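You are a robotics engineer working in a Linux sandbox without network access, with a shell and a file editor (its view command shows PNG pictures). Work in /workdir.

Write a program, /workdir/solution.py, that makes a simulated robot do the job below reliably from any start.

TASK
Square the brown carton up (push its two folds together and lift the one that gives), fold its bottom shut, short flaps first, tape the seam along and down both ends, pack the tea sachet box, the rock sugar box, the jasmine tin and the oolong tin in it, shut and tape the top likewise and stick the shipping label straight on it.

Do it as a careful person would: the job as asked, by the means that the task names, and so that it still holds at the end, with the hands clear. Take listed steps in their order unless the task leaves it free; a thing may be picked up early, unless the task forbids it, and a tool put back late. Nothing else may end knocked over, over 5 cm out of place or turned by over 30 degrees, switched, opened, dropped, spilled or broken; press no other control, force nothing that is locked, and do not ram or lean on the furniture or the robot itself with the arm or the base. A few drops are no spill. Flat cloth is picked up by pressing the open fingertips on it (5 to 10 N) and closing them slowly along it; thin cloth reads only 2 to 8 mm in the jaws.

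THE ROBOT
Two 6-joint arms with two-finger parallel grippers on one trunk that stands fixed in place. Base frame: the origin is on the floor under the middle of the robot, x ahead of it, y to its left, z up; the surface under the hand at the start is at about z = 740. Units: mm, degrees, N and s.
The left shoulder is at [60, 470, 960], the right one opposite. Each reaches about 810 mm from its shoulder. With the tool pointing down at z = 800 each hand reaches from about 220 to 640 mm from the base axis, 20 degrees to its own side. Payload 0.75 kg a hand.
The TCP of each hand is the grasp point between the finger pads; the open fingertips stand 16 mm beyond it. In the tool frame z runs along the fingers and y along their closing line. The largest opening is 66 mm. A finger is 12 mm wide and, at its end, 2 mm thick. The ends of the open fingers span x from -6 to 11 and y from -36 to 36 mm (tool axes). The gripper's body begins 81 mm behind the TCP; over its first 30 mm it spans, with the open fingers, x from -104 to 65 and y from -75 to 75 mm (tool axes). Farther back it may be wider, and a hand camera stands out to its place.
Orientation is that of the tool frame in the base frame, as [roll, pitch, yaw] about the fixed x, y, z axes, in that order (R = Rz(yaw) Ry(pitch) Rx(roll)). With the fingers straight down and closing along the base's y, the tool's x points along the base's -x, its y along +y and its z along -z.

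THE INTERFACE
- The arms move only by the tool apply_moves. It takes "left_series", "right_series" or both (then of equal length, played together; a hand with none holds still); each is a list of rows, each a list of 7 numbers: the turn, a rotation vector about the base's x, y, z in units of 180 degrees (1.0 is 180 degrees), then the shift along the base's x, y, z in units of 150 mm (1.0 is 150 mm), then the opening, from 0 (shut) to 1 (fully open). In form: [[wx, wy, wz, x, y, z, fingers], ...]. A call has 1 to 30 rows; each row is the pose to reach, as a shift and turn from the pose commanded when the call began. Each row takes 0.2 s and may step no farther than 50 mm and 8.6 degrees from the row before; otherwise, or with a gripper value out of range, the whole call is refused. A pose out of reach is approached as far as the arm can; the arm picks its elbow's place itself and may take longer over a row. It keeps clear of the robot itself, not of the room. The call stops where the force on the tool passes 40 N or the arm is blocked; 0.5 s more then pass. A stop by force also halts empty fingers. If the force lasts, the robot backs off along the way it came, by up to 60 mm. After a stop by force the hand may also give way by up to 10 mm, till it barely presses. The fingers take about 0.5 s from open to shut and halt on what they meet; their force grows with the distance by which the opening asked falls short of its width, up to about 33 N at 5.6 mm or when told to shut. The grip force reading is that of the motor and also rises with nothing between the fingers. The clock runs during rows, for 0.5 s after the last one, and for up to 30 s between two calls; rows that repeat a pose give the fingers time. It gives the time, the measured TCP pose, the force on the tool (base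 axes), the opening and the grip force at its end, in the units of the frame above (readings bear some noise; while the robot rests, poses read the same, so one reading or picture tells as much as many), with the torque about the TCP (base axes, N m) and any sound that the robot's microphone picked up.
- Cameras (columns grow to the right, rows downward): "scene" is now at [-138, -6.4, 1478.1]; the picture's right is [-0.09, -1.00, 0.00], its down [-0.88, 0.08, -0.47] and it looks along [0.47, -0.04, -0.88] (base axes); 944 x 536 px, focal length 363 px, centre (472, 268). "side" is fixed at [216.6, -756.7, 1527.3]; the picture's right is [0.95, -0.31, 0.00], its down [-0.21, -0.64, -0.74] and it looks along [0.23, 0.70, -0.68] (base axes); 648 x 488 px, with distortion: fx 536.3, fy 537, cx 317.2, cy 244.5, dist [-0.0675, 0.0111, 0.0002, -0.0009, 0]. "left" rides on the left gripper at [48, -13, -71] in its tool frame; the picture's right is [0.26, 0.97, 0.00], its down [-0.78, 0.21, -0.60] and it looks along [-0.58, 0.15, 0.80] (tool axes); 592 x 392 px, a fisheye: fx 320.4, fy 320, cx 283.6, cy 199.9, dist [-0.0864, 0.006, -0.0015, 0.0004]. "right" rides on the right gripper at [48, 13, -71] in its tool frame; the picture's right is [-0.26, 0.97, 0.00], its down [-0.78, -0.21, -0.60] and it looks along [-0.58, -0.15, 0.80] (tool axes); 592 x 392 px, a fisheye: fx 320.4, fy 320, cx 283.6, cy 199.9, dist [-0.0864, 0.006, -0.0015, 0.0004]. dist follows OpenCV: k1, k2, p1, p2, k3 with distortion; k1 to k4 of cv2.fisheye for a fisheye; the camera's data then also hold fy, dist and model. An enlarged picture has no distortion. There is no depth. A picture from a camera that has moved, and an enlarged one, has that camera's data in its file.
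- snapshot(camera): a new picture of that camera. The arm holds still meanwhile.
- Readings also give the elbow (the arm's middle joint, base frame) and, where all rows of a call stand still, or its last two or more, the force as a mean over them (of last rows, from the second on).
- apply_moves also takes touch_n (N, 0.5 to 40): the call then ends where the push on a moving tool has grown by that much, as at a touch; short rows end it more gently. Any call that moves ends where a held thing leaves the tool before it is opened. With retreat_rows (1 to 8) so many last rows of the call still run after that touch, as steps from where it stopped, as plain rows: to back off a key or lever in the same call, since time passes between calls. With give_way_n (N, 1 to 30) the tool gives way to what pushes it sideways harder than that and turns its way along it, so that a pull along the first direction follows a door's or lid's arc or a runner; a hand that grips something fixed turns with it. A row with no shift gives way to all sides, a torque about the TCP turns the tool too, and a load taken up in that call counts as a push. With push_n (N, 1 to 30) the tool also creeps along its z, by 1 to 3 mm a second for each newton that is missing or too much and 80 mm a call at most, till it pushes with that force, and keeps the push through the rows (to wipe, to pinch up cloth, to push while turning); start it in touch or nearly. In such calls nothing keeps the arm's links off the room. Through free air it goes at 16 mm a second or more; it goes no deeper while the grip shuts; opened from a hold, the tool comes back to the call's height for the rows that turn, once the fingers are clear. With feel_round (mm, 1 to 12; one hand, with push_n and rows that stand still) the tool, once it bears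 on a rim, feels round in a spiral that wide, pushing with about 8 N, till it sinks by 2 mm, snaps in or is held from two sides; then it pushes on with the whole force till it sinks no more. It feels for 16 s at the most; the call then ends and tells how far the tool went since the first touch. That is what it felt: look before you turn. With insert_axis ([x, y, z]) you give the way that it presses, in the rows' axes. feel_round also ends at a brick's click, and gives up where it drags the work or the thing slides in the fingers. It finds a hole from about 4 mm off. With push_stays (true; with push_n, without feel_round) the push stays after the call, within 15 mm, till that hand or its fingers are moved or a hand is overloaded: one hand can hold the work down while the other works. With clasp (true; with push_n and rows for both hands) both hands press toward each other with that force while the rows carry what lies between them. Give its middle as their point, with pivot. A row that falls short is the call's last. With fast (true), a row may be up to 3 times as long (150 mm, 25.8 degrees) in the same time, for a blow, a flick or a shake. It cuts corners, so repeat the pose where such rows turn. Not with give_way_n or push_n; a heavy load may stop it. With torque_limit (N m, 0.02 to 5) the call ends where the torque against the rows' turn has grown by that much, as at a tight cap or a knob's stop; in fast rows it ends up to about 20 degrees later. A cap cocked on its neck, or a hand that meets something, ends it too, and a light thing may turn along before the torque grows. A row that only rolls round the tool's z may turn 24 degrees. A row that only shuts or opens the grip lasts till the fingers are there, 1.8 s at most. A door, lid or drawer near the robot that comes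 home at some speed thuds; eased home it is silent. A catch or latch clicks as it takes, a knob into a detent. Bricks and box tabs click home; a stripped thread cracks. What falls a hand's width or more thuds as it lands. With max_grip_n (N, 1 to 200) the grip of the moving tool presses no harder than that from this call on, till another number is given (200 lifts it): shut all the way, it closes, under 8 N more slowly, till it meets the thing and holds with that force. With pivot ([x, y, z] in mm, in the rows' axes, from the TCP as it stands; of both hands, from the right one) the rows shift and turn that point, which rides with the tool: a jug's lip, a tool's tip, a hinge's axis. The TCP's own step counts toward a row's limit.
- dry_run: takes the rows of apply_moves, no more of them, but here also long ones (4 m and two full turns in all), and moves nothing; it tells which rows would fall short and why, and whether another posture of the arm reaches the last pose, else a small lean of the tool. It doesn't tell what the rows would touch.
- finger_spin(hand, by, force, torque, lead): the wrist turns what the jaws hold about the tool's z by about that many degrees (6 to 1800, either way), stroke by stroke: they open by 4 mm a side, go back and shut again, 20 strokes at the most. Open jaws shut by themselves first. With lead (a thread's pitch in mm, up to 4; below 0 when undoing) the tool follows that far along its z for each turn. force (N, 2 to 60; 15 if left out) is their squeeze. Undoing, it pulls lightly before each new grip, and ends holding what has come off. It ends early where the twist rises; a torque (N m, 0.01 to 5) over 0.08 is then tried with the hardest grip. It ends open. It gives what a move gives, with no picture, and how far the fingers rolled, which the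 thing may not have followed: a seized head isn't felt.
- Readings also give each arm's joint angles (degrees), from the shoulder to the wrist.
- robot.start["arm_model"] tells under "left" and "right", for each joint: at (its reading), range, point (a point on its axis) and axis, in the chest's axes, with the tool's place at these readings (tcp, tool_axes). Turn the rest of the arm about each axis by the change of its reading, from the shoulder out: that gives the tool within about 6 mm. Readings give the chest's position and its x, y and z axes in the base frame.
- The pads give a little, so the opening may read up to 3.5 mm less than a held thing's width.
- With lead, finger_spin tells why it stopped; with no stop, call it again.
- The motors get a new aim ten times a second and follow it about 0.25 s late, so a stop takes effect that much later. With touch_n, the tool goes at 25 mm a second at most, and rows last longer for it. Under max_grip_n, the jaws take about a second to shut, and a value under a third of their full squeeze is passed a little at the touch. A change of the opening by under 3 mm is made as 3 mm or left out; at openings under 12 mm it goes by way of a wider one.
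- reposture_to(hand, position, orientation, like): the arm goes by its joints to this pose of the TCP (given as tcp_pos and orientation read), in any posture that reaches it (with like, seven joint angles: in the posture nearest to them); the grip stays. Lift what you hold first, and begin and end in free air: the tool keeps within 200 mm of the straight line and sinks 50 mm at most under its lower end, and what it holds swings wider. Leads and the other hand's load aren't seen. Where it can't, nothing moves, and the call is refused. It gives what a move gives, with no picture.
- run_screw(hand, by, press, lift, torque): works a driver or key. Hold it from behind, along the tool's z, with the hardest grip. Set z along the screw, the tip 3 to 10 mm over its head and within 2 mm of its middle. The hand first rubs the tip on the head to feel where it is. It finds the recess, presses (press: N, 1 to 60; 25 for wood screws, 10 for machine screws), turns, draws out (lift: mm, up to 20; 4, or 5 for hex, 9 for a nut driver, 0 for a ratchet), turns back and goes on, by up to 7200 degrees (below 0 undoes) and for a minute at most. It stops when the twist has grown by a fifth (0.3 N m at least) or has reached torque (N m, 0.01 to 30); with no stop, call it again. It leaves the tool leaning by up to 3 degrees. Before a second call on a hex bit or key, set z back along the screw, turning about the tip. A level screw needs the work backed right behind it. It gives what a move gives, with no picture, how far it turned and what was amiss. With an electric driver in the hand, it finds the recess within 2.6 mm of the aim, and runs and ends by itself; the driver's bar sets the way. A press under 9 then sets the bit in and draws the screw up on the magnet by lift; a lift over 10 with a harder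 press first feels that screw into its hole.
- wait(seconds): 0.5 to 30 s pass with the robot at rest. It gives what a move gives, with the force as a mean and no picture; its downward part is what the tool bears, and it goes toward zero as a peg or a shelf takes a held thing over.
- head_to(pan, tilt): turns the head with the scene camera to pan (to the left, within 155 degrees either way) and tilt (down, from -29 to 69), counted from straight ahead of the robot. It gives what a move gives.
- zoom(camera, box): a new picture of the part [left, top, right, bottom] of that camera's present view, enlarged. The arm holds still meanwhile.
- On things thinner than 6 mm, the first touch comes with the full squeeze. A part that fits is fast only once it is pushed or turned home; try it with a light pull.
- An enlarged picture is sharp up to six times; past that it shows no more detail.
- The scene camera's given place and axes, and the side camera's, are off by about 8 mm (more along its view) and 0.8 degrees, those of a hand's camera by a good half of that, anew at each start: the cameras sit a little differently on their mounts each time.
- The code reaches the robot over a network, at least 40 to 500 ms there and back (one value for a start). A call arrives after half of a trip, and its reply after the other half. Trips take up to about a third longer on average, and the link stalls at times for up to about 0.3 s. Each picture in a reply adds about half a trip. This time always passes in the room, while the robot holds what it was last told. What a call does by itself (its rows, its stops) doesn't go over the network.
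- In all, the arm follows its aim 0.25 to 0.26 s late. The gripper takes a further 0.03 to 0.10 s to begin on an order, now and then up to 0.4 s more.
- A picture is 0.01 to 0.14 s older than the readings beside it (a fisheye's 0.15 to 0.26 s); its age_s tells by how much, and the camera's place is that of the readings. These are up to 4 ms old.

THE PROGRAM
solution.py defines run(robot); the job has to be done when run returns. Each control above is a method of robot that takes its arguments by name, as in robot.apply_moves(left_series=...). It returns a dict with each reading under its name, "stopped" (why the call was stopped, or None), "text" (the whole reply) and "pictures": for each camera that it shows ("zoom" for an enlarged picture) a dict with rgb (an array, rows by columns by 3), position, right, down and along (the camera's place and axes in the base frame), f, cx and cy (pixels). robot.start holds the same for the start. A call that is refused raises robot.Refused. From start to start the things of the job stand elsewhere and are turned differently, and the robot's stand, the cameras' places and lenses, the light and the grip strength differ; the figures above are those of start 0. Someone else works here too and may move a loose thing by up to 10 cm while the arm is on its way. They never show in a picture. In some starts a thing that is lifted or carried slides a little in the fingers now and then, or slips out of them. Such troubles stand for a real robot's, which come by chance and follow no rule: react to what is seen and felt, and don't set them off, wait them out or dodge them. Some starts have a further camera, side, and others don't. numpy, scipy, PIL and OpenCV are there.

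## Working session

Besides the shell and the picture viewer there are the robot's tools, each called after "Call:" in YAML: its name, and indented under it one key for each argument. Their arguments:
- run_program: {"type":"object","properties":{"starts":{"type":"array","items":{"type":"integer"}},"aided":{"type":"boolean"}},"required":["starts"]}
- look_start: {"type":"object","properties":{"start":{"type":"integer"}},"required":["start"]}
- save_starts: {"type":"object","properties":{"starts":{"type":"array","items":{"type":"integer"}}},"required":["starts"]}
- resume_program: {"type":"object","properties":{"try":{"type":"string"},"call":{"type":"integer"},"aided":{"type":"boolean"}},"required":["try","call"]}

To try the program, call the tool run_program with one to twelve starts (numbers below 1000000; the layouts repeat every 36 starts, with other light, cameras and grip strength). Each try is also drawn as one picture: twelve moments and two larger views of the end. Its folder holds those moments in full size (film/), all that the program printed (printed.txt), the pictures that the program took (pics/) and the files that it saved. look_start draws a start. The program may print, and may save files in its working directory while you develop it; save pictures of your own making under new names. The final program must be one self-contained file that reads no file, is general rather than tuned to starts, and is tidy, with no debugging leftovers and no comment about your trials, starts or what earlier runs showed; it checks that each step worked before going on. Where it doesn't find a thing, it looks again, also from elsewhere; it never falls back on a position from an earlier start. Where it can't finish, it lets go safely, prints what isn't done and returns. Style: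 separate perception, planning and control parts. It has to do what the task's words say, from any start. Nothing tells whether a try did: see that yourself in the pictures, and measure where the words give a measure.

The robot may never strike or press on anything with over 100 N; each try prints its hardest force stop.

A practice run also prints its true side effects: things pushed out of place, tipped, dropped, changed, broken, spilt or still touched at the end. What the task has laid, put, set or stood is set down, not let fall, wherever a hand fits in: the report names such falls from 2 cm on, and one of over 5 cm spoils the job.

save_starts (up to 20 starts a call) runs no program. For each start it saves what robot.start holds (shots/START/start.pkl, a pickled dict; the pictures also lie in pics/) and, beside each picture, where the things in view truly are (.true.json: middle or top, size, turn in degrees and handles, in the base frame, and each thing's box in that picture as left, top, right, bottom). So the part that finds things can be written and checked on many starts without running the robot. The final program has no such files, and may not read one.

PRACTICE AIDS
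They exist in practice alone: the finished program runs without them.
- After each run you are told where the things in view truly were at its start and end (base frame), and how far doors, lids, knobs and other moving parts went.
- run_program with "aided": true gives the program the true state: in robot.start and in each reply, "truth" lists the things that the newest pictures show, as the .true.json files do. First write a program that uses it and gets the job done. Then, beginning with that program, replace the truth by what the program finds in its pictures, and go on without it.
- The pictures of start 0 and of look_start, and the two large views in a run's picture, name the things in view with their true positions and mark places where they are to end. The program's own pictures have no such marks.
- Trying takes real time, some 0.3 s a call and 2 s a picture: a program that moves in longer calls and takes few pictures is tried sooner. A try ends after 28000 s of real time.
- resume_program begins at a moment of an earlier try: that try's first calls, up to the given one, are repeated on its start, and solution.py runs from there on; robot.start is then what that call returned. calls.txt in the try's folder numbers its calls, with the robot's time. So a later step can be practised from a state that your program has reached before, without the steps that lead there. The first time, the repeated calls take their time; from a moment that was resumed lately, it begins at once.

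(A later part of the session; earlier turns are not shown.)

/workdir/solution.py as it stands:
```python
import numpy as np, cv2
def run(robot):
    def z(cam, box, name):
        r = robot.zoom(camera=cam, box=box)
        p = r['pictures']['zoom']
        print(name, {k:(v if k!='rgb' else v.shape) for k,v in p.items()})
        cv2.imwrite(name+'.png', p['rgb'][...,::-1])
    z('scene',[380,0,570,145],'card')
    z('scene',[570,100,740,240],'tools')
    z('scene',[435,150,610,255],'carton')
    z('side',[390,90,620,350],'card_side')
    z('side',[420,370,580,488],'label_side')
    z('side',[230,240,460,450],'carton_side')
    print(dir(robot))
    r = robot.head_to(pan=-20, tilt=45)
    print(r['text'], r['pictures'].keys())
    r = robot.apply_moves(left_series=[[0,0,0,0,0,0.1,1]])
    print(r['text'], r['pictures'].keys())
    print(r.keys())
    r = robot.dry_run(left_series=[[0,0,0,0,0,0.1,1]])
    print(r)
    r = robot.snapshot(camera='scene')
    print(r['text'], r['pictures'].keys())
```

View /workdir/tmp/m0.png

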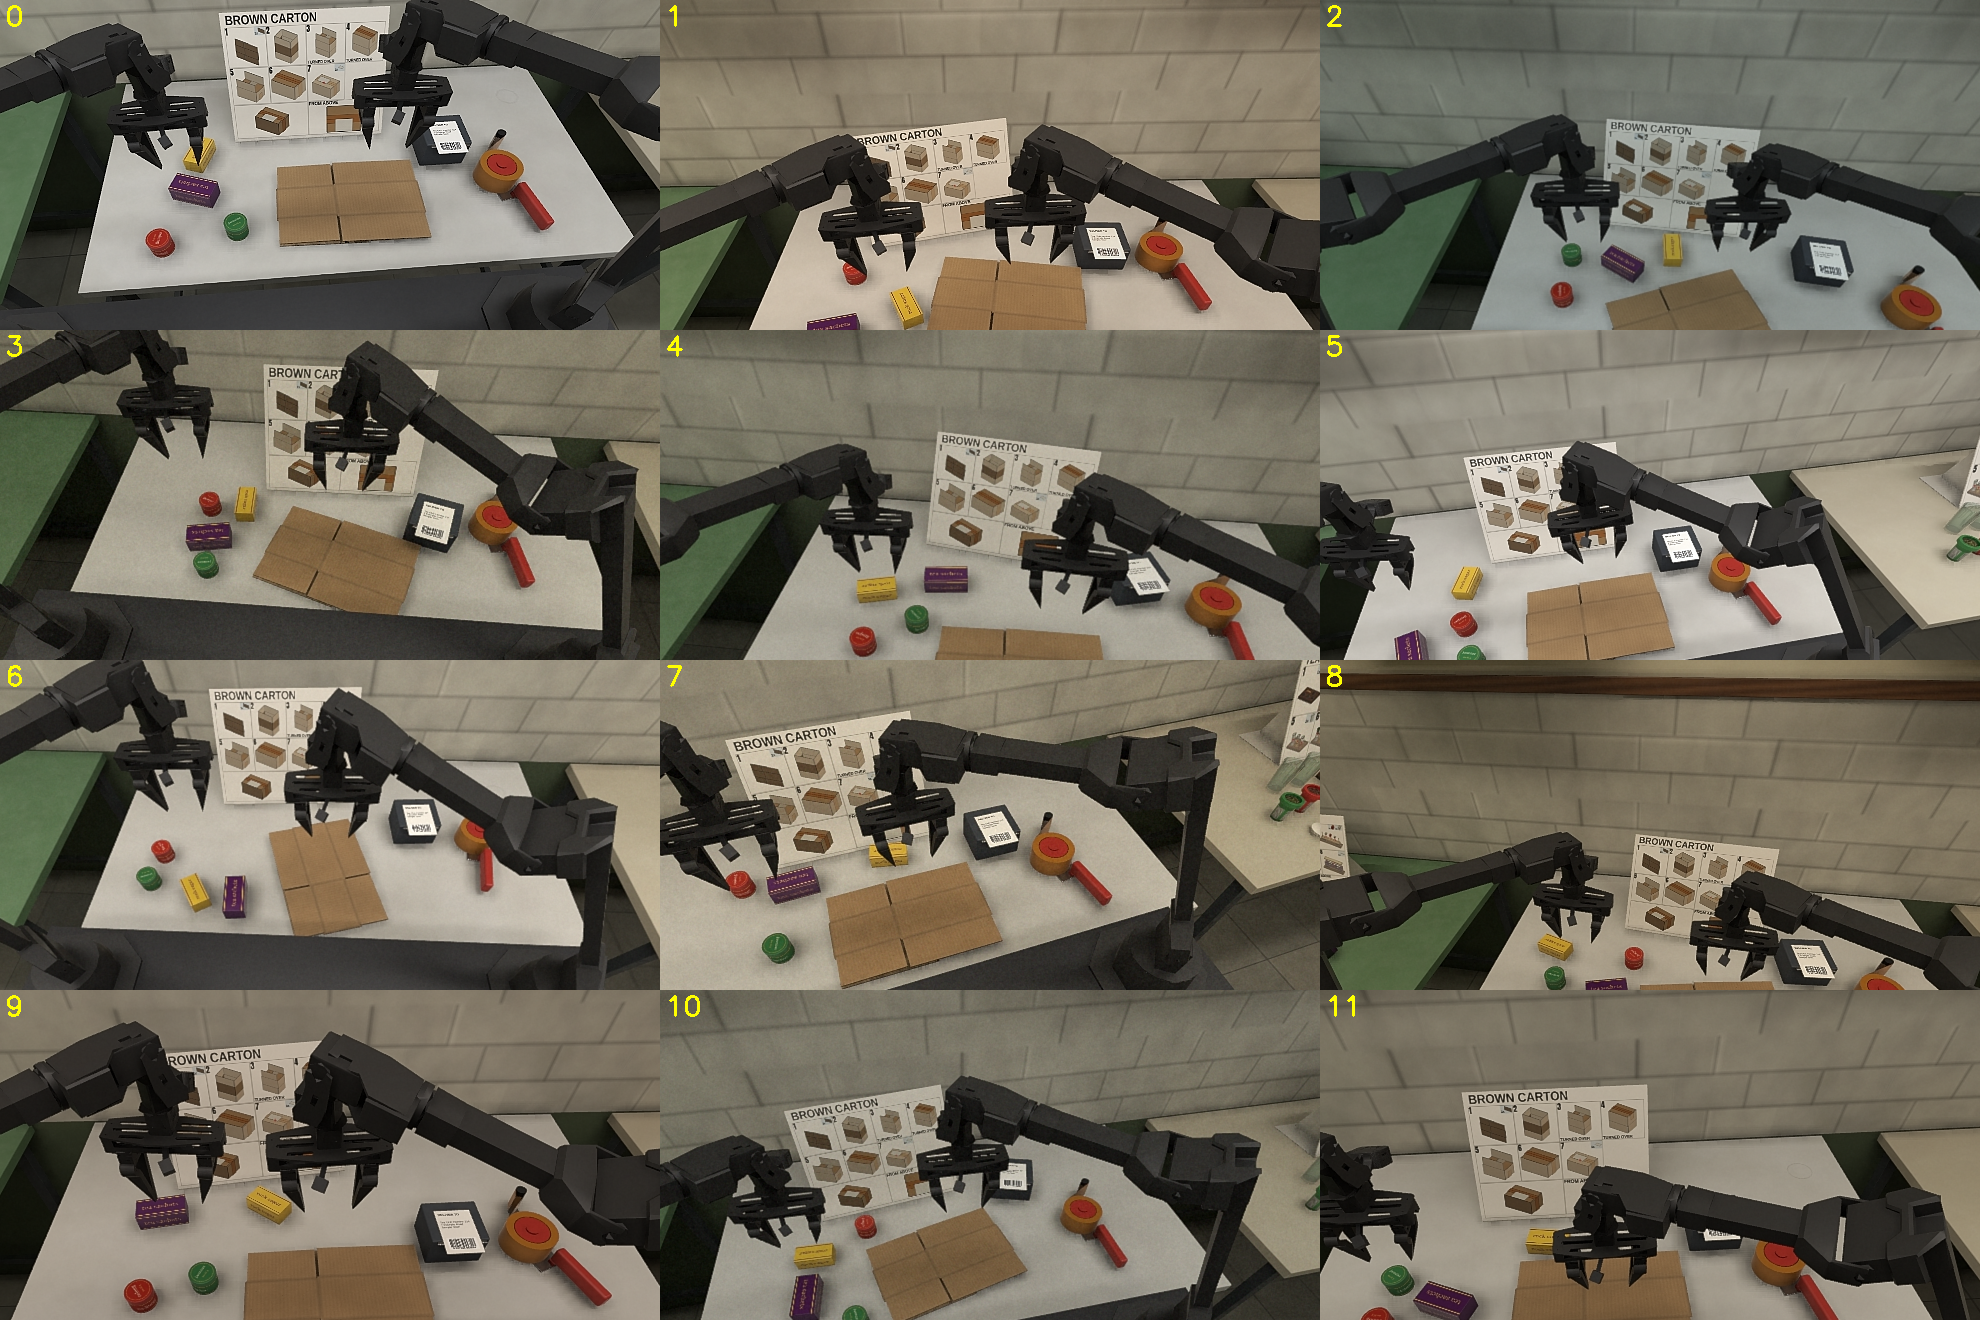

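View /workdir/tmp/m1.png

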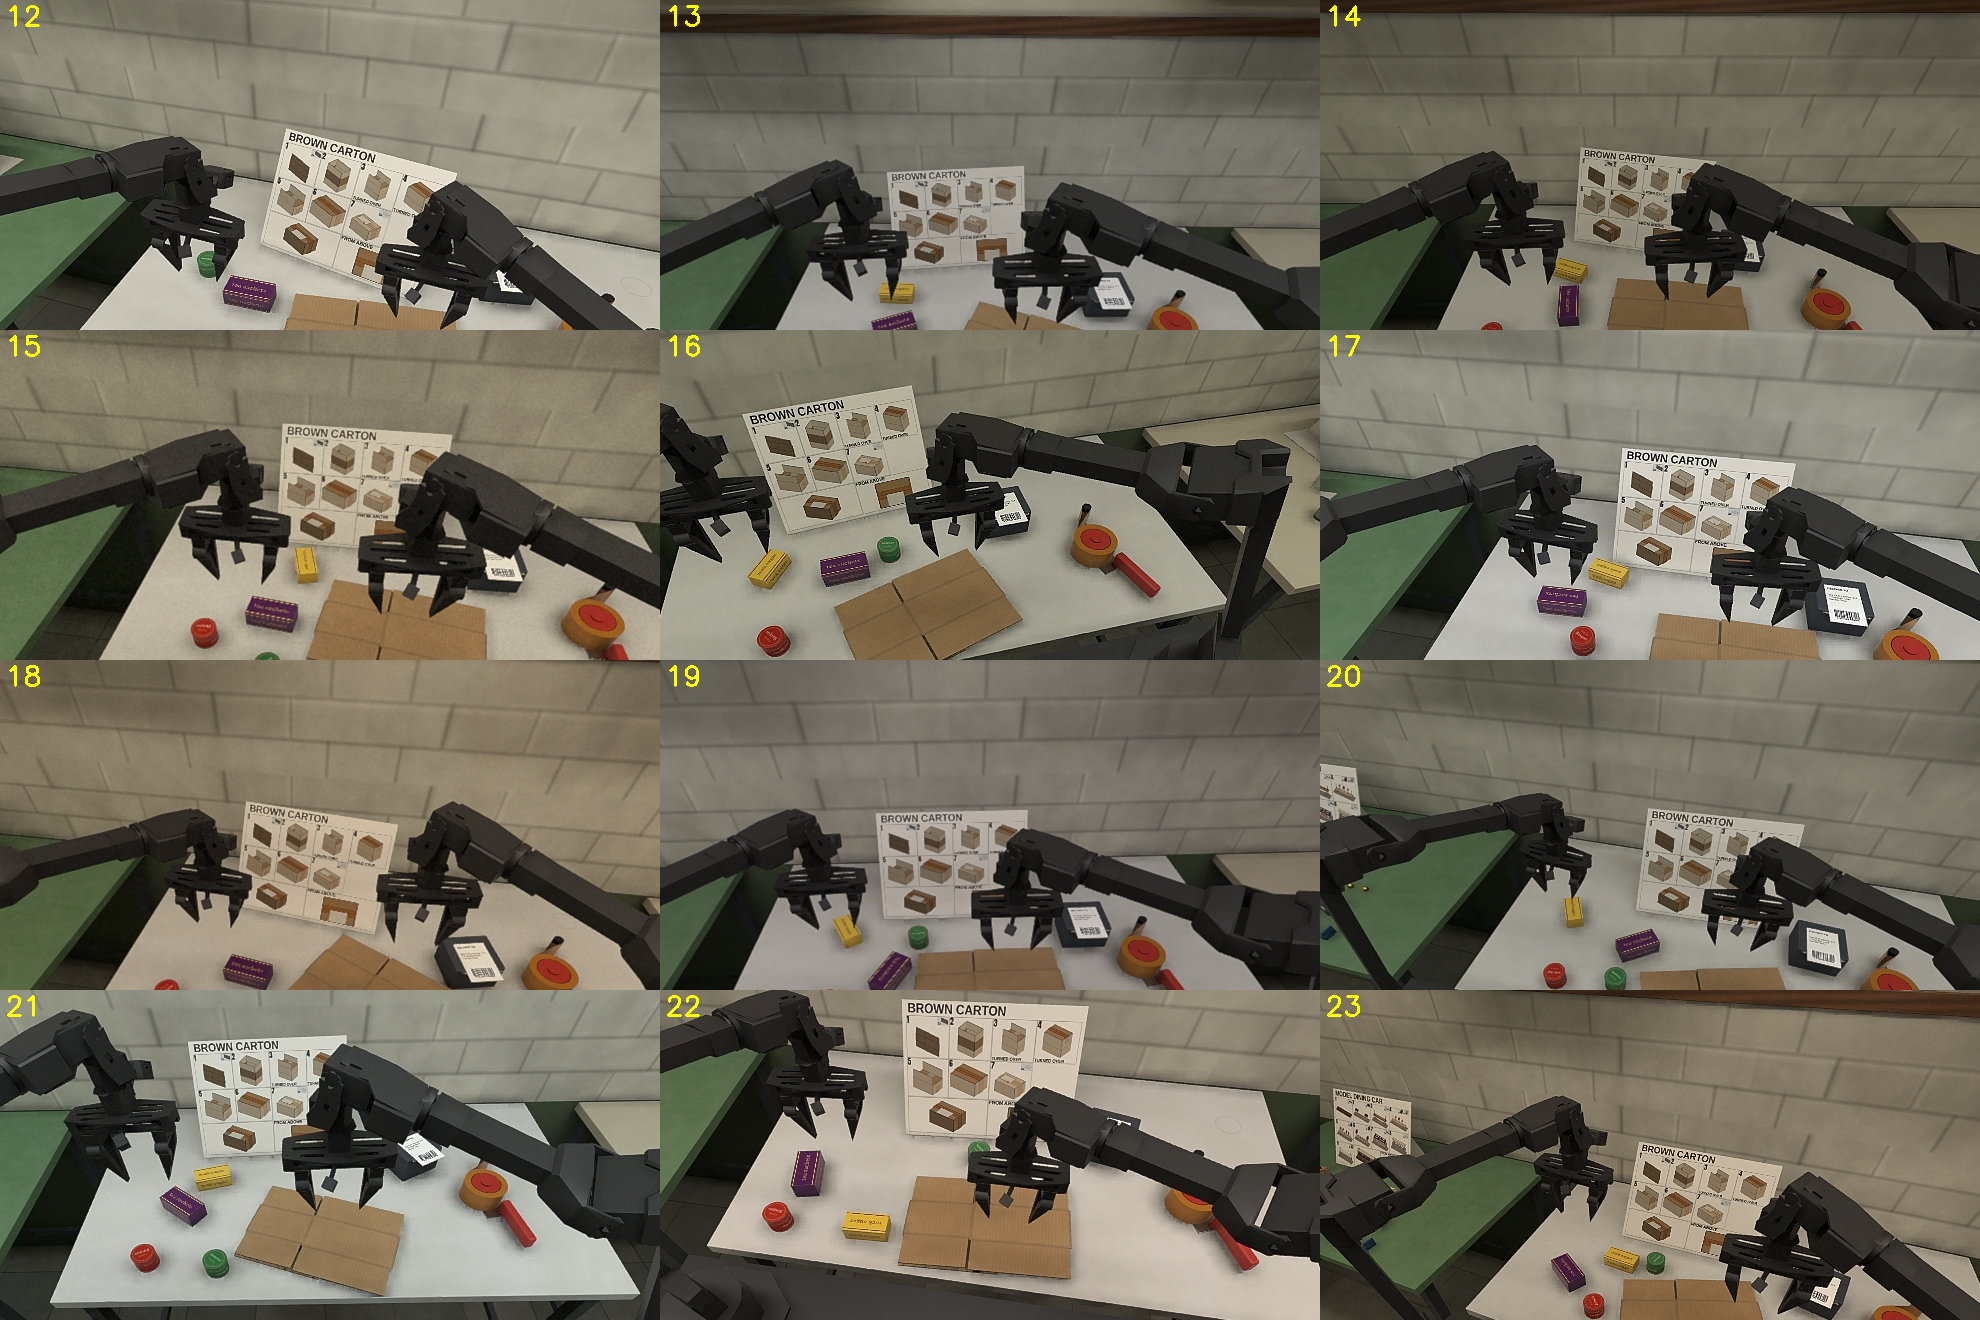

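View /workdir/tmp/m2.png

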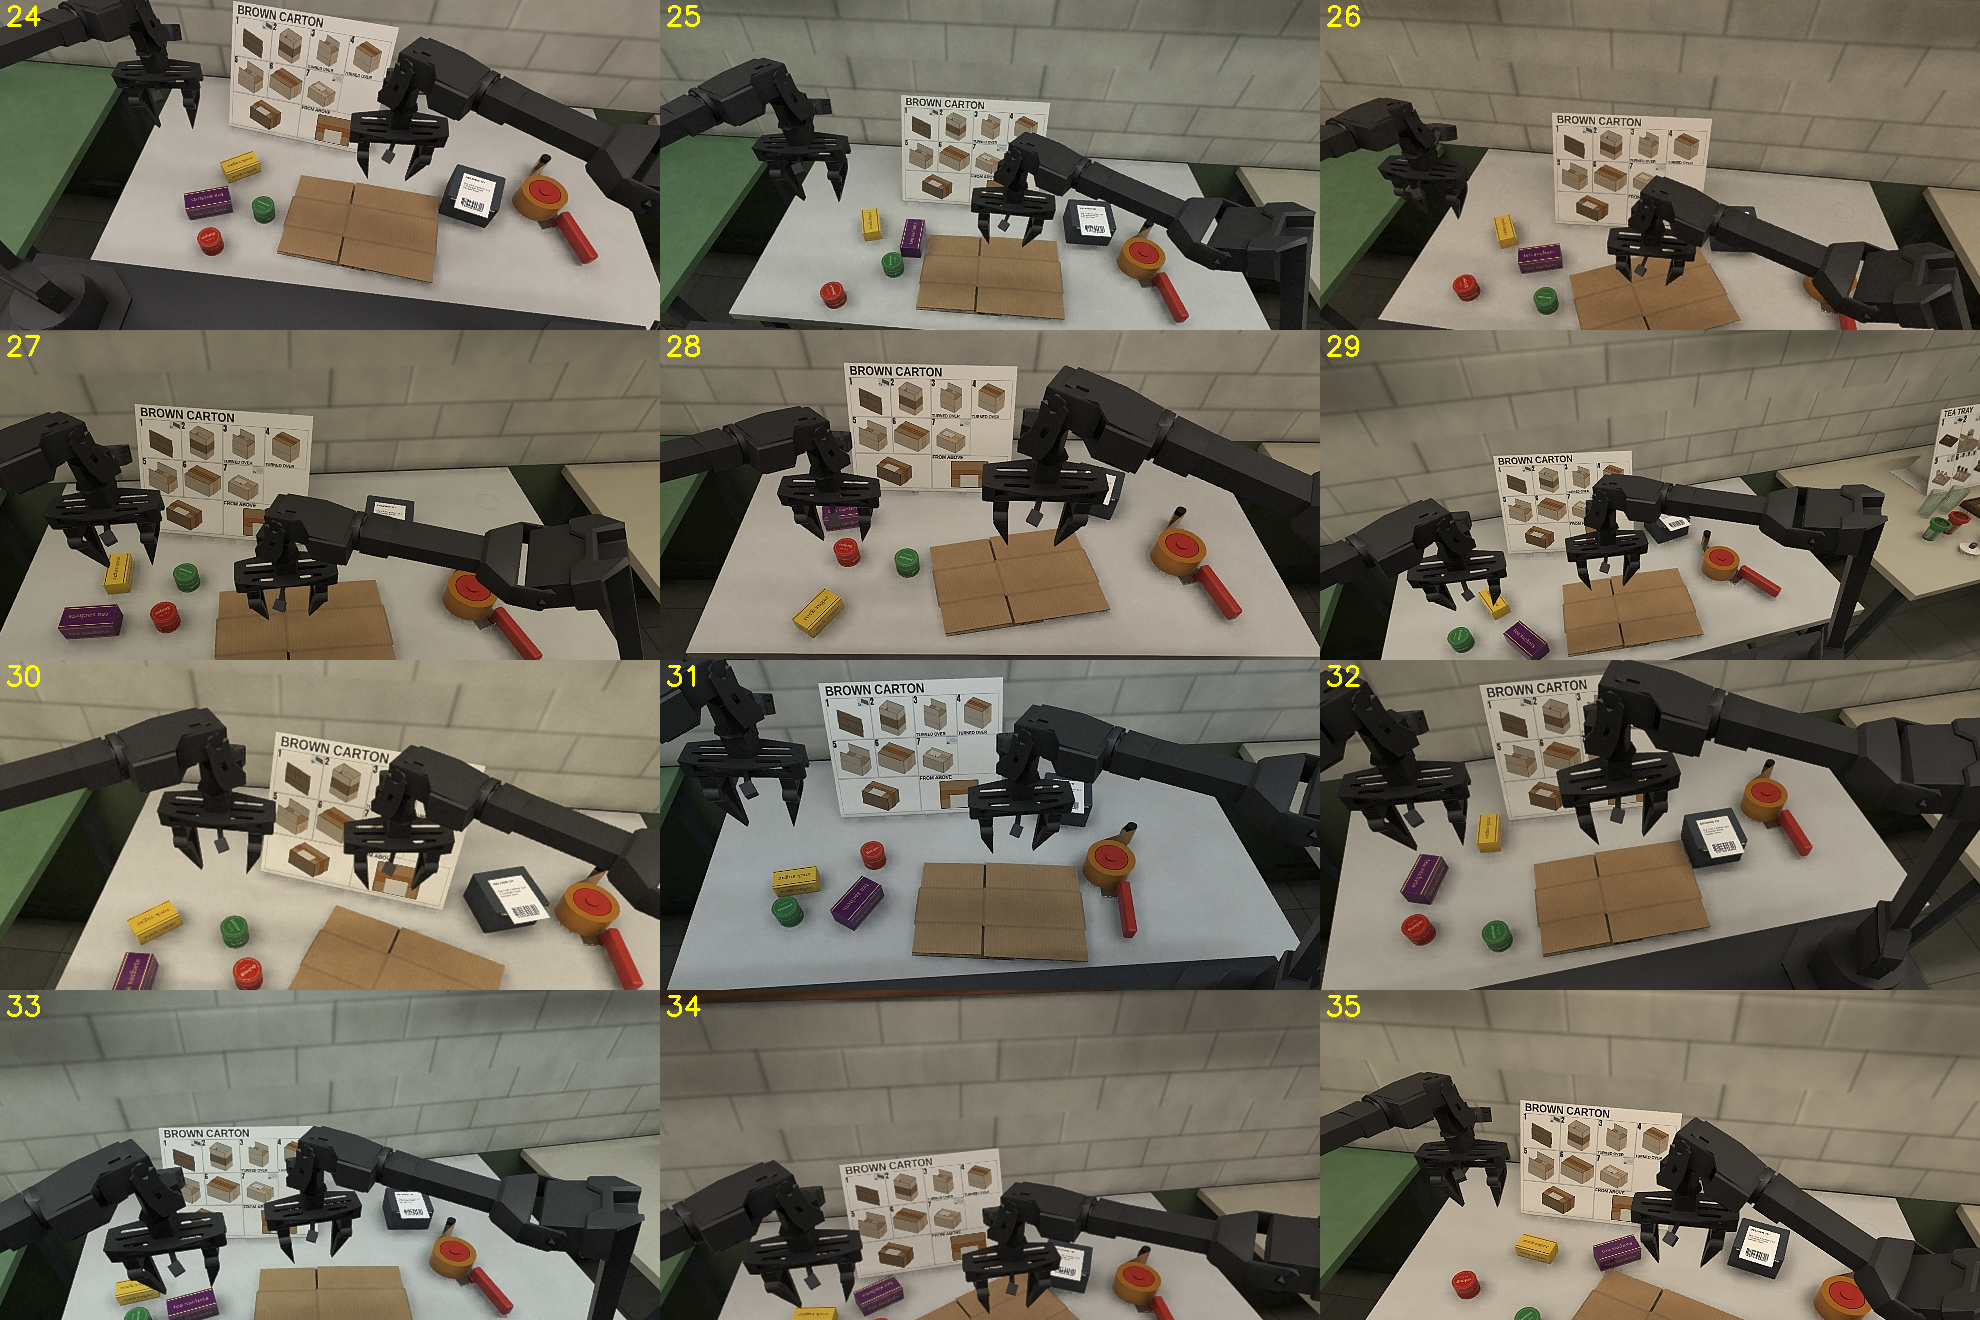

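```bash
mkdir -p /workdir/src /workdir/exp; cd /workdir
python3 - << 'EOF'
import pickle, numpy as np, json
for s in [0,1,2,3,7,20]:
    d=pickle.load(open(f'/workdir/shots/{s}/start.pkl','rb'))
    m=d['arm_model']['right']
    P=np.array(m['point']); 
    print(s, d['chest position'], d['head pan, tilt'], d['left_tcp_pos'], d['right_tcp_pos'], np.round(np.linalg.norm(np.diff(np.vstack([P,m['tcp']]),axis=0),axis=1),1), P[1], {k:(v['f'],v['rgb'].shape, np.round(v['position'])) for k,v in d['pictures'].items() if k in('scene','side')}, d['left_gripper_width'])
import glob
seen={}
for f in sorted(glob.glob('/workdir/shots/*/pics/*.true.json')):
    for t in json.load(open(f))['things']:
        seen.setdefault(t['name'],[]).append((f.split('/')[3],t))
for k,v in seen.items():
    print(k,len(v))
for k in seen:
    if 'gun' in k or 'tape' in k or 'leaf' in k: 
        for s,t in seen[k]: print(s,{a:b for a,b in t.items() if a!='box'})
EOF
```

```text
0 [0.0, -0.1, 959.8] [-5.3, 62.0] [376.7, 182.2, 998.1] [365.1, -204.6, 1021.6] [ 48.    0.  305.9 200.1  99.9 104.8  95. ] [  60. -470.    0.] {'scene': (363.1, (536, 944, 3), array([-138.,   -6., 1478.])), 'side': (536.3, (488, 648, 3), array([ 217., -757., 1527.]))} 65.9
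1 [-0.0, -0.1, 960.2] [-1.5, 45.9] [325.8, 140.0, 1044.5] [337.8, -106.4, 1045.3] [ 48.1   0.  305.9 200.  100.  104.7  95. ] [  60. -470.    0.] {'scene': (393.9, (536, 944, 3), array([-119.,   -2., 1500.])), 'side': (619.3, (488, 648, 3), array([ 220., -877., 1760.]))} 66.0
2 [-0.1, 0.1, 960.0] [3.6, 51.9] [335.0, 115.4, 1024.1] [372.0, -190.9, 977.2] [ 48.1   0.  305.8 200.  100.  104.7  95. ] [  60. -470.    0.] {'scene': (346.1, (536, 944, 3), array([-126.,    5., 1491.])), 'side': (619.3, (488, 648, 3), array([-176.,  432., 1387.]))} 65.9
3 [-0.0, -0.0, 959.9] [4.7, 62.1] [392.2, 270.0, 1040.0] [352.0, -38.1, 1021.8] [ 48.1   0.  305.8 200.1 100.  104.7  95. ] [  60. -470.    0.] {'scene': (344.0, (536, 944, 3), array([-138.,    6., 1478.])), 'side': (486.4, (488, 648, 3), array([ 685., -605., 1363.]))} 66.0
7 [-0.1, -0.3, 959.9] [-18.8, 56.5] [322.2, 147.5, 1043.5] [338.9, -102.4, 999.6] [ 48.    0.  305.9 199.9 100.  104.7  95. ] [  60. -470.    0.] {'scene': (374.4, (536, 944, 3), array([-135.,  -25., 1485.])), 'side': (560.7, (488, 648, 3), array([ 139., -734., 1390.]))} 66.0
20 [-0.0, 0.1, 960.2] [14.3, 47.8] [405.5, 308.9, 978.5] [343.7, -83.6, 988.2] [ 48.1   0.  305.8 200.1 100.  104.7  95. ] [  60. -470.    0.] {'scene': (344.6, (536, 944, 3), array([-124.,   21., 1497.])), 'side': (517.4, (488, 648, 3), array([ -79., -416., 1636.]))} 66.0
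brown carton 124
tea sachet box 144
brown carton inside 144
rock sugar box 144
jasmine tin 144
oolong tin 144
shipping label 144
brown carton back bottom flap 144
brown carton back wall 144
brown carton right bottom flap 56
brown carton front bottom flap 144
brown carton right wall 52
brown carton left bottom flap 144
brown carton left wall 144
brown carton back top flap 132
brown carton right top flap 24
brown carton front top flap 132
brown carton left top flap 116
label feeder 40
leaflet 8
red tape gun 4
30 {'name': 'leaflet', 'centre': [628.0, -62.0, 873.0], 'size': [420.0, 193.0, 265.0], 'yaw': -100.0, 'tilt': 0, 'foot_top_z': [740.0, 1005.0]}
30 {'name': 'leaflet', 'centre': [628.0, -62.0, 873.0], 'size': [420.0, 193.0, 265.0], 'yaw': -100.0, 'tilt': 0, 'foot_top_z': [740.0, 1005.0]}
30 {'name': 'leaflet', 'centre': [628.0, -62.0, 873.0], 'size': [420.0, 193.0, 265.0], 'yaw': -100.0, 'tilt': 0, 'foot_top_z': [740.0, 1005.0]}
30 {'name': 'leaflet', 'centre': [628.0, -62.0, 873.0], 'size': [420.0, 193.0, 265.0], 'yaw': -100.0, 'tilt': 0, 'foot_top_z': [740.0, 1005.0]}
35 {'name': 'leaflet', 'centre': [746.0, 211.0, 873.0], 'size': [420.0, 193.0, 265.0], 'yaw': -91.0, 'tilt': 0, 'foot_top_z': [740.0, 1005.0]}
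35 {'name': 'leaflet', 'centre': [746.0, 211.0, 873.0], 'size': [420.0, 193.0, 265.0], 'yaw': -91.0, 'tilt': 0, 'foot_top_z': [740.0, 1005.0]}
35 {'name': 'leaflet', 'centre': [746.0, 211.0, 873.0], 'size': [420.0, 193.0, 265.0], 'yaw': -91.0, 'tilt': 0, 'foot_top_z': [740.0, 1005.0]}
35 {'name': 'leaflet', 'centre': [746.0, 211.0, 873.0], 'size': [420.0, 193.0, 265.0], 'yaw': -91.0, 'tilt': 0, 'foot_top_z': [740.0, 1005.0]}
31 {'name': 'red tape gun', 'centre': [429.0, -392.0, 769.0], 'size': [307.0, 125.0, 58.0], 'yaw': -9.0, 'tilt': 0, 'foot_top_z': [740.0, 798.0], 'handles': [[334.0, -395.0, 769.0]]}
31 {'name': 'red tape gun', 'centre': [429.0, -392.0, 769.0], 'size': [307.0, 125.0, 58.0], 'yaw': -9.0, 'tilt': 0, 'foot_top_z': [740.0, 798.0], 'handles': [[334.0, -395.0, 769.0]]}
31 {'name': 'red tape gun', 'centre': [429.0, -392.0, 769.0], 'size': [307.0, 125.0, 58.0], 'yaw': -9.0, 'tilt': 0, 'foot_top_z': [740.0, 798.0], 'handles': [[334.0, -395.0, 769.0]]}
31 {'name': 'red tape gun', 'centre': [429.0, -392.0, 769.0], 'size': [307.0, 125.0, 58.0], 'yaw': -9.0, 'tilt': 0, 'foot_top_z': [740.0, 798.0], 'handles': [[334.0, -395.0, 769.0]]}
```

```bash
cd /workdir; cat > src/xlib.py << 'EOF'
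import numpy as np, cv2, json, time
from scipy.spatial.transform import Rotation as Rot
np.set_printoptions(precision=1, suppress=True, linewidth=200)
def A(*v): return np.array(v, float)
def unit(v):
    v = np.asarray(v, float); return v / np.linalg.norm(v)
def rot(axis, deg): return Rot.from_rotvec(unit(axis) * np.radians(deg)).as_matrix()
X, Y, Z = np.eye(3)
def frame(z, y=None, x=None):
    z = unit(z)
    if y is not None:
        y = unit(np.asarray(y, float) - z * np.dot(y, z)); x = np.cross(y, z)
    else:
        x = unit(np.asarray(x, float) - z * np.dot(x, z)); y = np.cross(z, x)
    return np.column_stack([x, y, z])
def rpy(R): return Rot.from_matrix(R).as_euler('xyz', degrees=True)
def from_rpy(a): return Rot.from_euler('xyz', a, degrees=True).as_matrix()
def rvec(R): return np.degrees(Rot.from_matrix(R).as_rotvec())
def rmat(v): return Rot.from_rotvec(np.radians(v)).as_matrix()
DOWN = frame(-Z, y=Y)
SH = {'left': A(60, 470, 960), 'right': A(60, -470, 960)}
SG = {'left': -1, 'right': 1}
R0 = np.array([[0, 0, 1.], [0, 1, 0], [-1, 0, 0]])
LO = A(-175, -104, 2, -175, -105, -175); HI = A(175, 70, 178, 175, 126, 175)
def fk(h, q):
    s = SG[h]; Rh = rot(Z, s * q[0])
    e = SH[h] + Rh @ rot(Y, q[1]) @ A(60, 0, 300)
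    Rf = Rh @ rot(Y, q[1] + q[2] - 90)
    w = e + Rf[:, 0] * 300
    R = Rf @ rot(X, s * q[3]) @ rot(Y, q[4]) @ rot(X, s * q[5]) @ R0
    return w + R[:, 2] * 199.7, R, e, w
def ik(h, p, R):
    s = SG[h]; w = p - R[:, 2] * 199.7 - SH[h]
    hd = np.degrees(np.arctan2(w[1], w[0])); r = np.hypot(w[0], w[1]); d = np.hypot(r, w[2])
    L1 = np.hypot(60, 300)
    if d > L1 + 300 - 0.5 or d < 60: return []
    a = np.degrees(np.arctan2(r, w[2]) - np.arccos((L1 ** 2 + d * d - 300 ** 2) / (2 * L1 * d)))
    q2 = a - np.degrees(np.arctan2(60, 300))
    e = A(np.sin(np.radians(a)), np.cos(np.radians(a))) * L1
    pit = np.degrees(np.arctan2(e[1] - w[2], r - e[0]))
    M = (rot(Z, hd) @ rot(Y, pit)).T @ R @ R0.T
    b = np.degrees(np.arccos(np.clip(M[0, 0], -1, 1)))
    a1 = np.degrees(np.arctan2(M[1, 0], -M[2, 0])); a2 = np.degrees(np.arctan2(M[0, 1], M[0, 2]))
    wr = lambda x: (x + 180) % 360 - 180
    out = [A(s * hd, q2, pit + 90 - q2, s * a1, b, s * a2), A(s * hd, q2, pit + 90 - q2, s * wr(a1 + 180), -b, s * wr(a2 + 180))]
    return [q for q in out if (q >= LO).all() and (q <= HI).all()]
def project(pic, P):
    P = np.atleast_2d(P) - pic['position']
    x, y, z = P @ pic['right'], P @ pic['down'], P @ pic['along']
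    u, v = x / z, y / z
    if pic.get('model') == 'fisheye':
        r = np.hypot(x, y); t = np.arctan2(r, z); k = pic['dist']
        td = t * (1 + k[0] * t ** 2 + k[1] * t ** 4 + k[2] * t ** 6 + k[3] * t ** 8); u, v = x / r * td, y / r * td
    elif pic.get('model') == 'radial':
        k = pic['dist']; r2 = u * u + v * v; g = 1 + k[0] * r2 + k[1] * r2 * r2; u, v = u * g, v * g
    return np.column_stack([pic['cx'] + pic['f'] * u, pic['cy'] + pic.get('fy', pic['f']) * v])
class XB:
    def __init__(s, robot):
        s.r = robot; s.last = robot.start; s.pics = {}
        s.cmd = {h: s.pose(h) for h in SH}; s.g = {h: s.last[h + '_gripper_width'] / 66 for h in SH}
        for h in SH: s.g[h] = 1.0 if s.g[h] > 0.97 else s.g[h]
        s.n = 0
    def pose(s, h): return A(*s.last[h + '_tcp_pos']), from_rpy(s.last[h + '_orientation'])
    def q(s, h): return np.delete(s.last[h + '_joint angles'], 2)
    def F(s, h): return A(*s.last[h + '_contact_force'])
    def take(s, r):
        s.n += 1
        if 'left_tcp_pos' in r: s.last = r
        if 'truth' in r: s.truth = {t['name']: t for t in r['truth']}
        return r
    def rep(s, tag='', hands=('left', 'right')):
        o = f"[{s.n}] {tag} t={s.last['time_s']}"
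        for h in hands:
            p, R = s.pose(h); c, Rc = s.cmd[h]
            o += f" | {h[0]} p{p} lag{c - p} r{rvec(Rc @ R.T)} F{s.F(h)} w{s.last[h + '_gripper_width']}"
        if s.last['stopped']: o += ' STOP ' + str(s.last['stopped'])
        print(o)
    def path(s, paths, step=25, ang=6, **kw):
        """paths: hand -> list of (p, R, g); all the same length"""
        cur = {h: (*s.cmd[h], s.g[h]) for h in paths}; rows = {h: [] for h in paths}
        for i in range(len(next(iter(paths.values())))):
            n = 1
            tg = {}
            for h in paths:
                p, R, g = (list(paths[h][i]) + [None] * 2)[:3]
                tg[h] = (cur[h][0] if p is None else A(*p), cur[h][1] if R is None else R, cur[h][2] if g is None else g)
                n = max(n, int(np.ceil(np.linalg.norm(tg[h][0] - cur[h][0]) / step - 1e-6)), int(np.ceil(np.linalg.norm(rvec(tg[h][1] @ cur[h][1].T)) / ang - 1e-6)))
            for h in paths:
                v = rvec(tg[h][1] @ cur[h][1].T)
                for k in range(1, n + 1):
                    f = k / n
                    rows[h].append((cur[h][0] + f * (tg[h][0] - cur[h][0]), rmat(v * f) @ cur[h][1], cur[h][2] + f * (tg[h][2] - cur[h][2])))
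                cur[h] = tg[h]
        N = len(next(iter(rows.values())))
        i = 0
        while i < N:
            j = min(N, i + (30 if ang <= 5.9 else 20))
            args = {h + '_series': [[*map(float, rvec(R @ s.cmd[h][1].T) / 180), *map(float, (p - s.cmd[h][0]) / 150), float(np.clip(g, 0, 1))] for p, R, g in rows[h][i:j]] for h in paths}
            r = s.take(s.r.apply_moves(**args, **kw))
            for h in paths:
                s.cmd[h] = rows[h][j - 1][:2]; s.g[h] = rows[h][j - 1][2]
            if r['stopped']:
                for h in paths: s.cmd[h] = s.pose(h)
                return r
            i = j
        return r
    def go(s, h, p=None, R=None, g=None, **kw): return s.path({h: [(p, R, g)]}, **kw)
    def by(s, h, d, **kw): return s.go(h, s.cmd[h][0] + A(*d), **kw)
    def fix(s, h, p, R):
        pm, Rm = s.pose(h)
        return s.go(h, s.cmd[h][0] + p - pm, R @ Rm.T @ s.cmd[h][1])
    def repo(s, h, p, R, like=None):
        kw = {} if like is None else {'like': [float(v) for v in np.insert(like, 2, 0)]}
        r = s.take(s.r.reposture_to(hand=h, position=[float(v) for v in p], orientation=[float(v) for v in rpy(R)], **kw))
        s.cmd[h] = (A(*p), R); return r
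    def head(s, pan, tilt): return s.take(s.r.head_to(pan=pan, tilt=tilt))
    def snap(s, cam, name=None):
        r = s.take(s.r.snapshot(camera=cam)); p = r['pictures'][cam]; s.pics[cam] = p
        if name: s.save(name, p)
        return p
    def save(s, name, p):
        cv2.imwrite(name + '.png', p['rgb'][..., ::-1])
        json.dump({k: (v.tolist() if hasattr(v, 'tolist') else v) for k, v in p.items() if k != 'rgb'}, open(name + '.json', 'w'))
    def zoom(s, cam, box, name=None):
        p = s.take(s.r.zoom(camera=cam, box=[int(b) for b in box]))['pictures']['zoom']
        if name: s.save(name, p)
        return p
    def look(s, cam, P, half, name=None):
        if cam not in s.pics: s.snap(cam)
        pic = s.pics[cam]; c = project(pic, A(*P))[0]; r = pic['f'] * half / np.dot(A(*P) - pic['position'], pic['along'])
        H, W = pic['rgb'].shape[:2]
        return s.zoom(cam, [max(0, c[0] - r), max(0, c[1] - r), min(W, c[0] + r), min(H, c[1] + r)], name)
    def ang(s):
        return {n.replace('brown carton ', ''): t['now'] for n, t in s.truth.items() if 'now' in t}
EOF
cat > mk.sh << 'EOF'
#!/bin/bash
# usage: mk.sh exp/file.py  -> solution.py from exploration lib + experiment
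cat src/xlib.py "$@" > solution.py && python3 -m py_compile solution.py
EOF
chmod +x mk.sh
cat > mont.py << 'EOF'
import sys, cv2, numpy as np, glob, os
# mont.py cols width files...  -> tmp/m.png
cols=int(sys.argv[1]); W=int(sys.argv[2]); fs=sys.argv[3:]
ims=[]
for f in fs:
    crop=None
    if ':' in f: f,c=f.split(':'); crop=[int(v) for v in c.split(',')]
    im=cv2.imread(f)
    if crop: im=im[crop[1]:crop[3],crop[0]:crop[2]]
    im=cv2.resize(im,(W,int(im.shape[0]*W/im.shape[1])),interpolation=cv2.INTER_AREA if W<im.shape[1] else cv2.INTER_CUBIC)
    cv2.putText(im,os.path.basename(f)[:-4],(4,16),0,0.55,(0,255,255),1); ims.append(im)
rows=[]
for i in range(0,len(ims),cols):
    r=ims[i:i+cols]; H=max(x.shape[0] for x in r)
    r=[np.pad(x,((0,H-x.shape[0]),(0,0),(0,0))) for x in r]; r+= [np.zeros_like(r[0])]*(cols-len(r)); rows.append(np.hstack(r))
cv2.imwrite('/workdir/tmp/m.png',np.vstack(rows))
EOF
cat > exp/e1.py << 'EOF'
def run(robot):
    import os, sys
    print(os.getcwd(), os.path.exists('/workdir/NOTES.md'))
    b = XB(robot)
    for h in SH:
        print(fk(h, b.q(h))[0], b.pose(h)[0], ik(h, *b.pose(h)), b.q(h))
    b.head(-10, 52)
    b.go('right', (400, -600, 930), DOWN); b.rep('over gun')
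    b.snap('right', 'r0'); b.snap('scene', 's0'); 
    b.look('right', (540, -600, 770), 110, 'r0z')
    b.go('right', (560, -600, 900), DOWN); b.rep('over gun')
    b.snap('right', 'r1'); b.look('right', (570, -600, 770), 80, 'r1z')
    b.go('right', (560, -600, 900), rot(Z, 90) @ DOWN); b.rep('over gun')
    b.snap('right', 'r2'); b.look('right', (570, -600, 770), 80, 'r2z')
    b.go('right', (560, -600, 900), DOWN)
    b.go('right', (560, -600, 900), rot(Z, -90) @ DOWN); b.rep('over gun')
    b.snap('right', 'r3'); b.look('right', (570, -600, 770), 80, 'r3z')
    b.go('right', (560, -600, 950), DOWN)
    b.go('right', (440, -440, 880), DOWN); b.rep('feeder')
    b.snap('right', 'r4'); b.look('right', (570, -450, 800), 90, 'r4z')
    b.look('side', (440, -440, 950), 150, 'grip_side')
    b.look('scene', (440, -440, 950), 150, 'grip_scene')
EOF
./mk.sh exp/e1.py
```

```text
(no output)
```

Call:
run_program:
  starts: [0]

```text
start 0: the program ran to its end; ended at 37 s after 22 calls; force stops 0; side effects: none; picture: runs/004_start0/film.png
truly, at the start (base frame, mm): brown carton middle [457.0, -105.0, 742.0], turned -92.0 degrees; tea sachet box middle [507.0, 210.0, 761.0], turned 70.0 degrees; brown carton inside top [412.0, -104.0, 818.0], turned -92.0 degrees; rock sugar box middle [637.0, 204.0, 758.0], turned 159.0 degrees; jasmine tin middle [385.0, 105.0, 761.0], turned -63.0 degrees; oolong tin middle [354.0, 281.0, 761.0], turned 170.0 degrees; shipping label middle [585.0, -450.0, 815.0], turned -90.0 degrees; brown carton back bottom flap middle [363.0, -252.0, 751.0], turned to 0.0 degrees (shut 90.0, open 0.0); brown carton back wall middle [452.0, -255.0, 751.0], turned to 178.0 degrees (shut 90.0, open 0.0); brown carton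 right bottom flap middle [366.0, -288.0, 744.0], turned to -0.0 degrees (shut 90.0, open 0.0); brown carton front bottom flap middle [368.0, -103.0, 742.0], turned to 0.0 degrees (shut 90.0, open 0.0); brown carton right wall middle [451.0, -290.0, 744.0], turned to 2.0 degrees (shut 90.0, open 0.0); brown carton left bottom flap middle [373.0, -68.0, 748.0], turned to 0.0 degrees (shut 90.0, open 0.0); brown carton left wall middle [458.0, -70.0, 748.0], turned to 2.0 degrees (shut 90.0, open 0.0); brown carton back top flap middle [541.0, -258.0, 751.0], turned to 0.0 degrees (shut 90.0, open 0.0); brown carton right top flap middle [536.0, -293.0, 744.0], turned to -0.0 degrees (shut 90.0, open 0.0)
truly, at the end (base frame, mm): brown carton middle [457.0, -105.0, 742.0], turned -92.0 degrees; tea sachet box middle [507.0, 210.0, 761.0], turned 70.0 degrees; brown carton inside top [412.0, -104.0, 818.0], turned -92.0 degrees; rock sugar box middle [637.0, 204.0, 758.0], turned 159.0 degrees; jasmine tin middle [385.0, 105.0, 761.0], turned -63.0 degrees; oolong tin middle [354.0, 281.0, 761.0], turned 170.0 degrees; shipping label middle [585.0, -450.0, 815.0], turned -90.0 degrees; red tape gun middle [464.0, -591.0, 769.0], turned 10.0 degrees; brown carton right wall middle [451.0, -290.0, 744.0], turned to 2.0 degrees (shut 90.0, open 0.0); label feeder middle [611.0, -450.0, 777.0], turned -90.0 degrees; brown carton right bottom flap middle [366.0, -288.0, 744.0], turned to -0.0 degrees (shut 90.0, open 0.0); brown carton back wall middle [452.0, -255.0, 751.0], turned to 178.0 degrees (shut 90.0, open 0.0); brown carton back bottom flap middle [363.0, -252.0, 751.0], turned to 0.0 degrees (shut 90.0, open 0.0); brown carton back top flap middle [541.0,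 -258.0, 751.0], turned to 0.0 degrees (shut 90.0, open 0.0); brown carton left bottom flap middle [373.0, -68.0, 748.0], turned to 0.0 degrees (shut 90.0, open 0.0); brown carton left wall middle [458.0, -70.0, 748.0], turned to 2.0 degrees (shut 90.0, open 0.0)
truly, parts that move: brown carton back bottom flap turns from 90 (shut) to 0 (open) degrees: 0 at the start, 0 to 0 on the way, 0 at the end; brown carton back wall turns from 90 (shut) to 0 (open) degrees: 178 at the start, 178 to 178 on the way, 178 at the end; brown carton right bottom flap turns from 90 (shut) to 0 (open) degrees: -0 at the start, -0 to -0 on the way, -0 at the end; brown carton front bottom flap turns from 90 (shut) to 0 (open) degrees: 0 at the start, 0 to 0 on the way, 0 at the end; brown carton right wall turns from 90 (shut) to 0 (open) degrees: 2 at the start, 2 to 2 on the way, 2 at the end; brown carton left bottom flap turns from 90 (shut) to 0 (open) degrees: 0 at the start, 0 to 0 on the way, 0 at the end; brown carton left wall turns from 90 (shut) to 0 (open) degrees: 2 at the start, 2 to 2 on the way, 2 at the end; brown carton back top flap turns from 90 (shut) to 0 (open) degrees: 0 at the start, 0 to 0 on the way, 0 at the end
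/workdir/runs/004_start0 True
[376.5 182.  997.6] [376.7 182.2 998.1] [array([42.3, 14.4, 82.8, -0. , 83.5, 42.3])] [42.3 14.5 82.8  0.  83.5 42.2]
[ 365.4 -204.5 1021.4] [ 365.1 -204.6 1021.6] [array([41. ,  9.3, 85.4, -0.1, 85.9, 40.9])] [41.   9.4 85.4  0.  85.9 40.9]
[2] over gun t=5.8 | l p[377.  182.2 998.4] lag[-0.3  0.  -0.3] r[-0.1  0.1  0. ] F[-0.9  0.6 -0.5] w65.9 | r p[ 396.2 -597.8  934.3] lag[ 3.8 -2.2 -4.3] r[-1.  -0.2 -0.1] F[-3.   1.2  0.1] w65.9
[6] over gun t=10.3 | l p[377.  182.1 998.5] lag[-0.3  0.1 -0.4] r[-0.1  0.1  0.1] F[ 0.2  1.2 -0.6] w65.9 | r p[ 554.6 -600.8  900.2] lag[ 5.4  0.8 -0.2] r[-0.9 -0.  -0.1] F[-5.4  1.8 -0.7] w65.9
[9] over gun t=15.6 | l p[377.  182.  998.5] lag[-0.3  0.2 -0.4] r[-0.1  0.1  0.1] F[-0.4  0.3  0.6] w65.9 | r p[ 557.4 -600.3  900.9] lag[ 2.6  0.3 -0.9] r[-1.  -1.7  0.7] F[-4.  -0.4 -0.6] w65.9
[13] over gun t=25.0 | l p[376.9 181.9 998.4] lag[-0.2  0.3 -0.3] r[-0.1  0.1  0.1] F[-0.2  0.2 -0.4] w65.9 | r p[ 555.5 -599.8  887. ] lag[ 4.5 -0.2 13. ] r[ 0.4 -1.5 -0.2] F[ 1.2 -0.3 -1. ] w65.9
[17] feeder t=33.1 | l p[376.9 181.9 998.3] lag[-0.2  0.3 -0.2] r[-0.2  0.1  0.1] F[ 0.3  0.1 -0.4] w65.9 | r p[ 436.3 -440.9  874.7] lag[3.7 0.9 5.3] r[-0.5 -1.3  0. ] F[ 4.5  0.  -1.4] w65.9
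```

```bash
cd /workdir/runs/004_start0; python3 ../../mont.py 2 592 r0z.png r1z.png r2z.png r3z.png r4z.png grip_side.png
```

```text
(no output)
```

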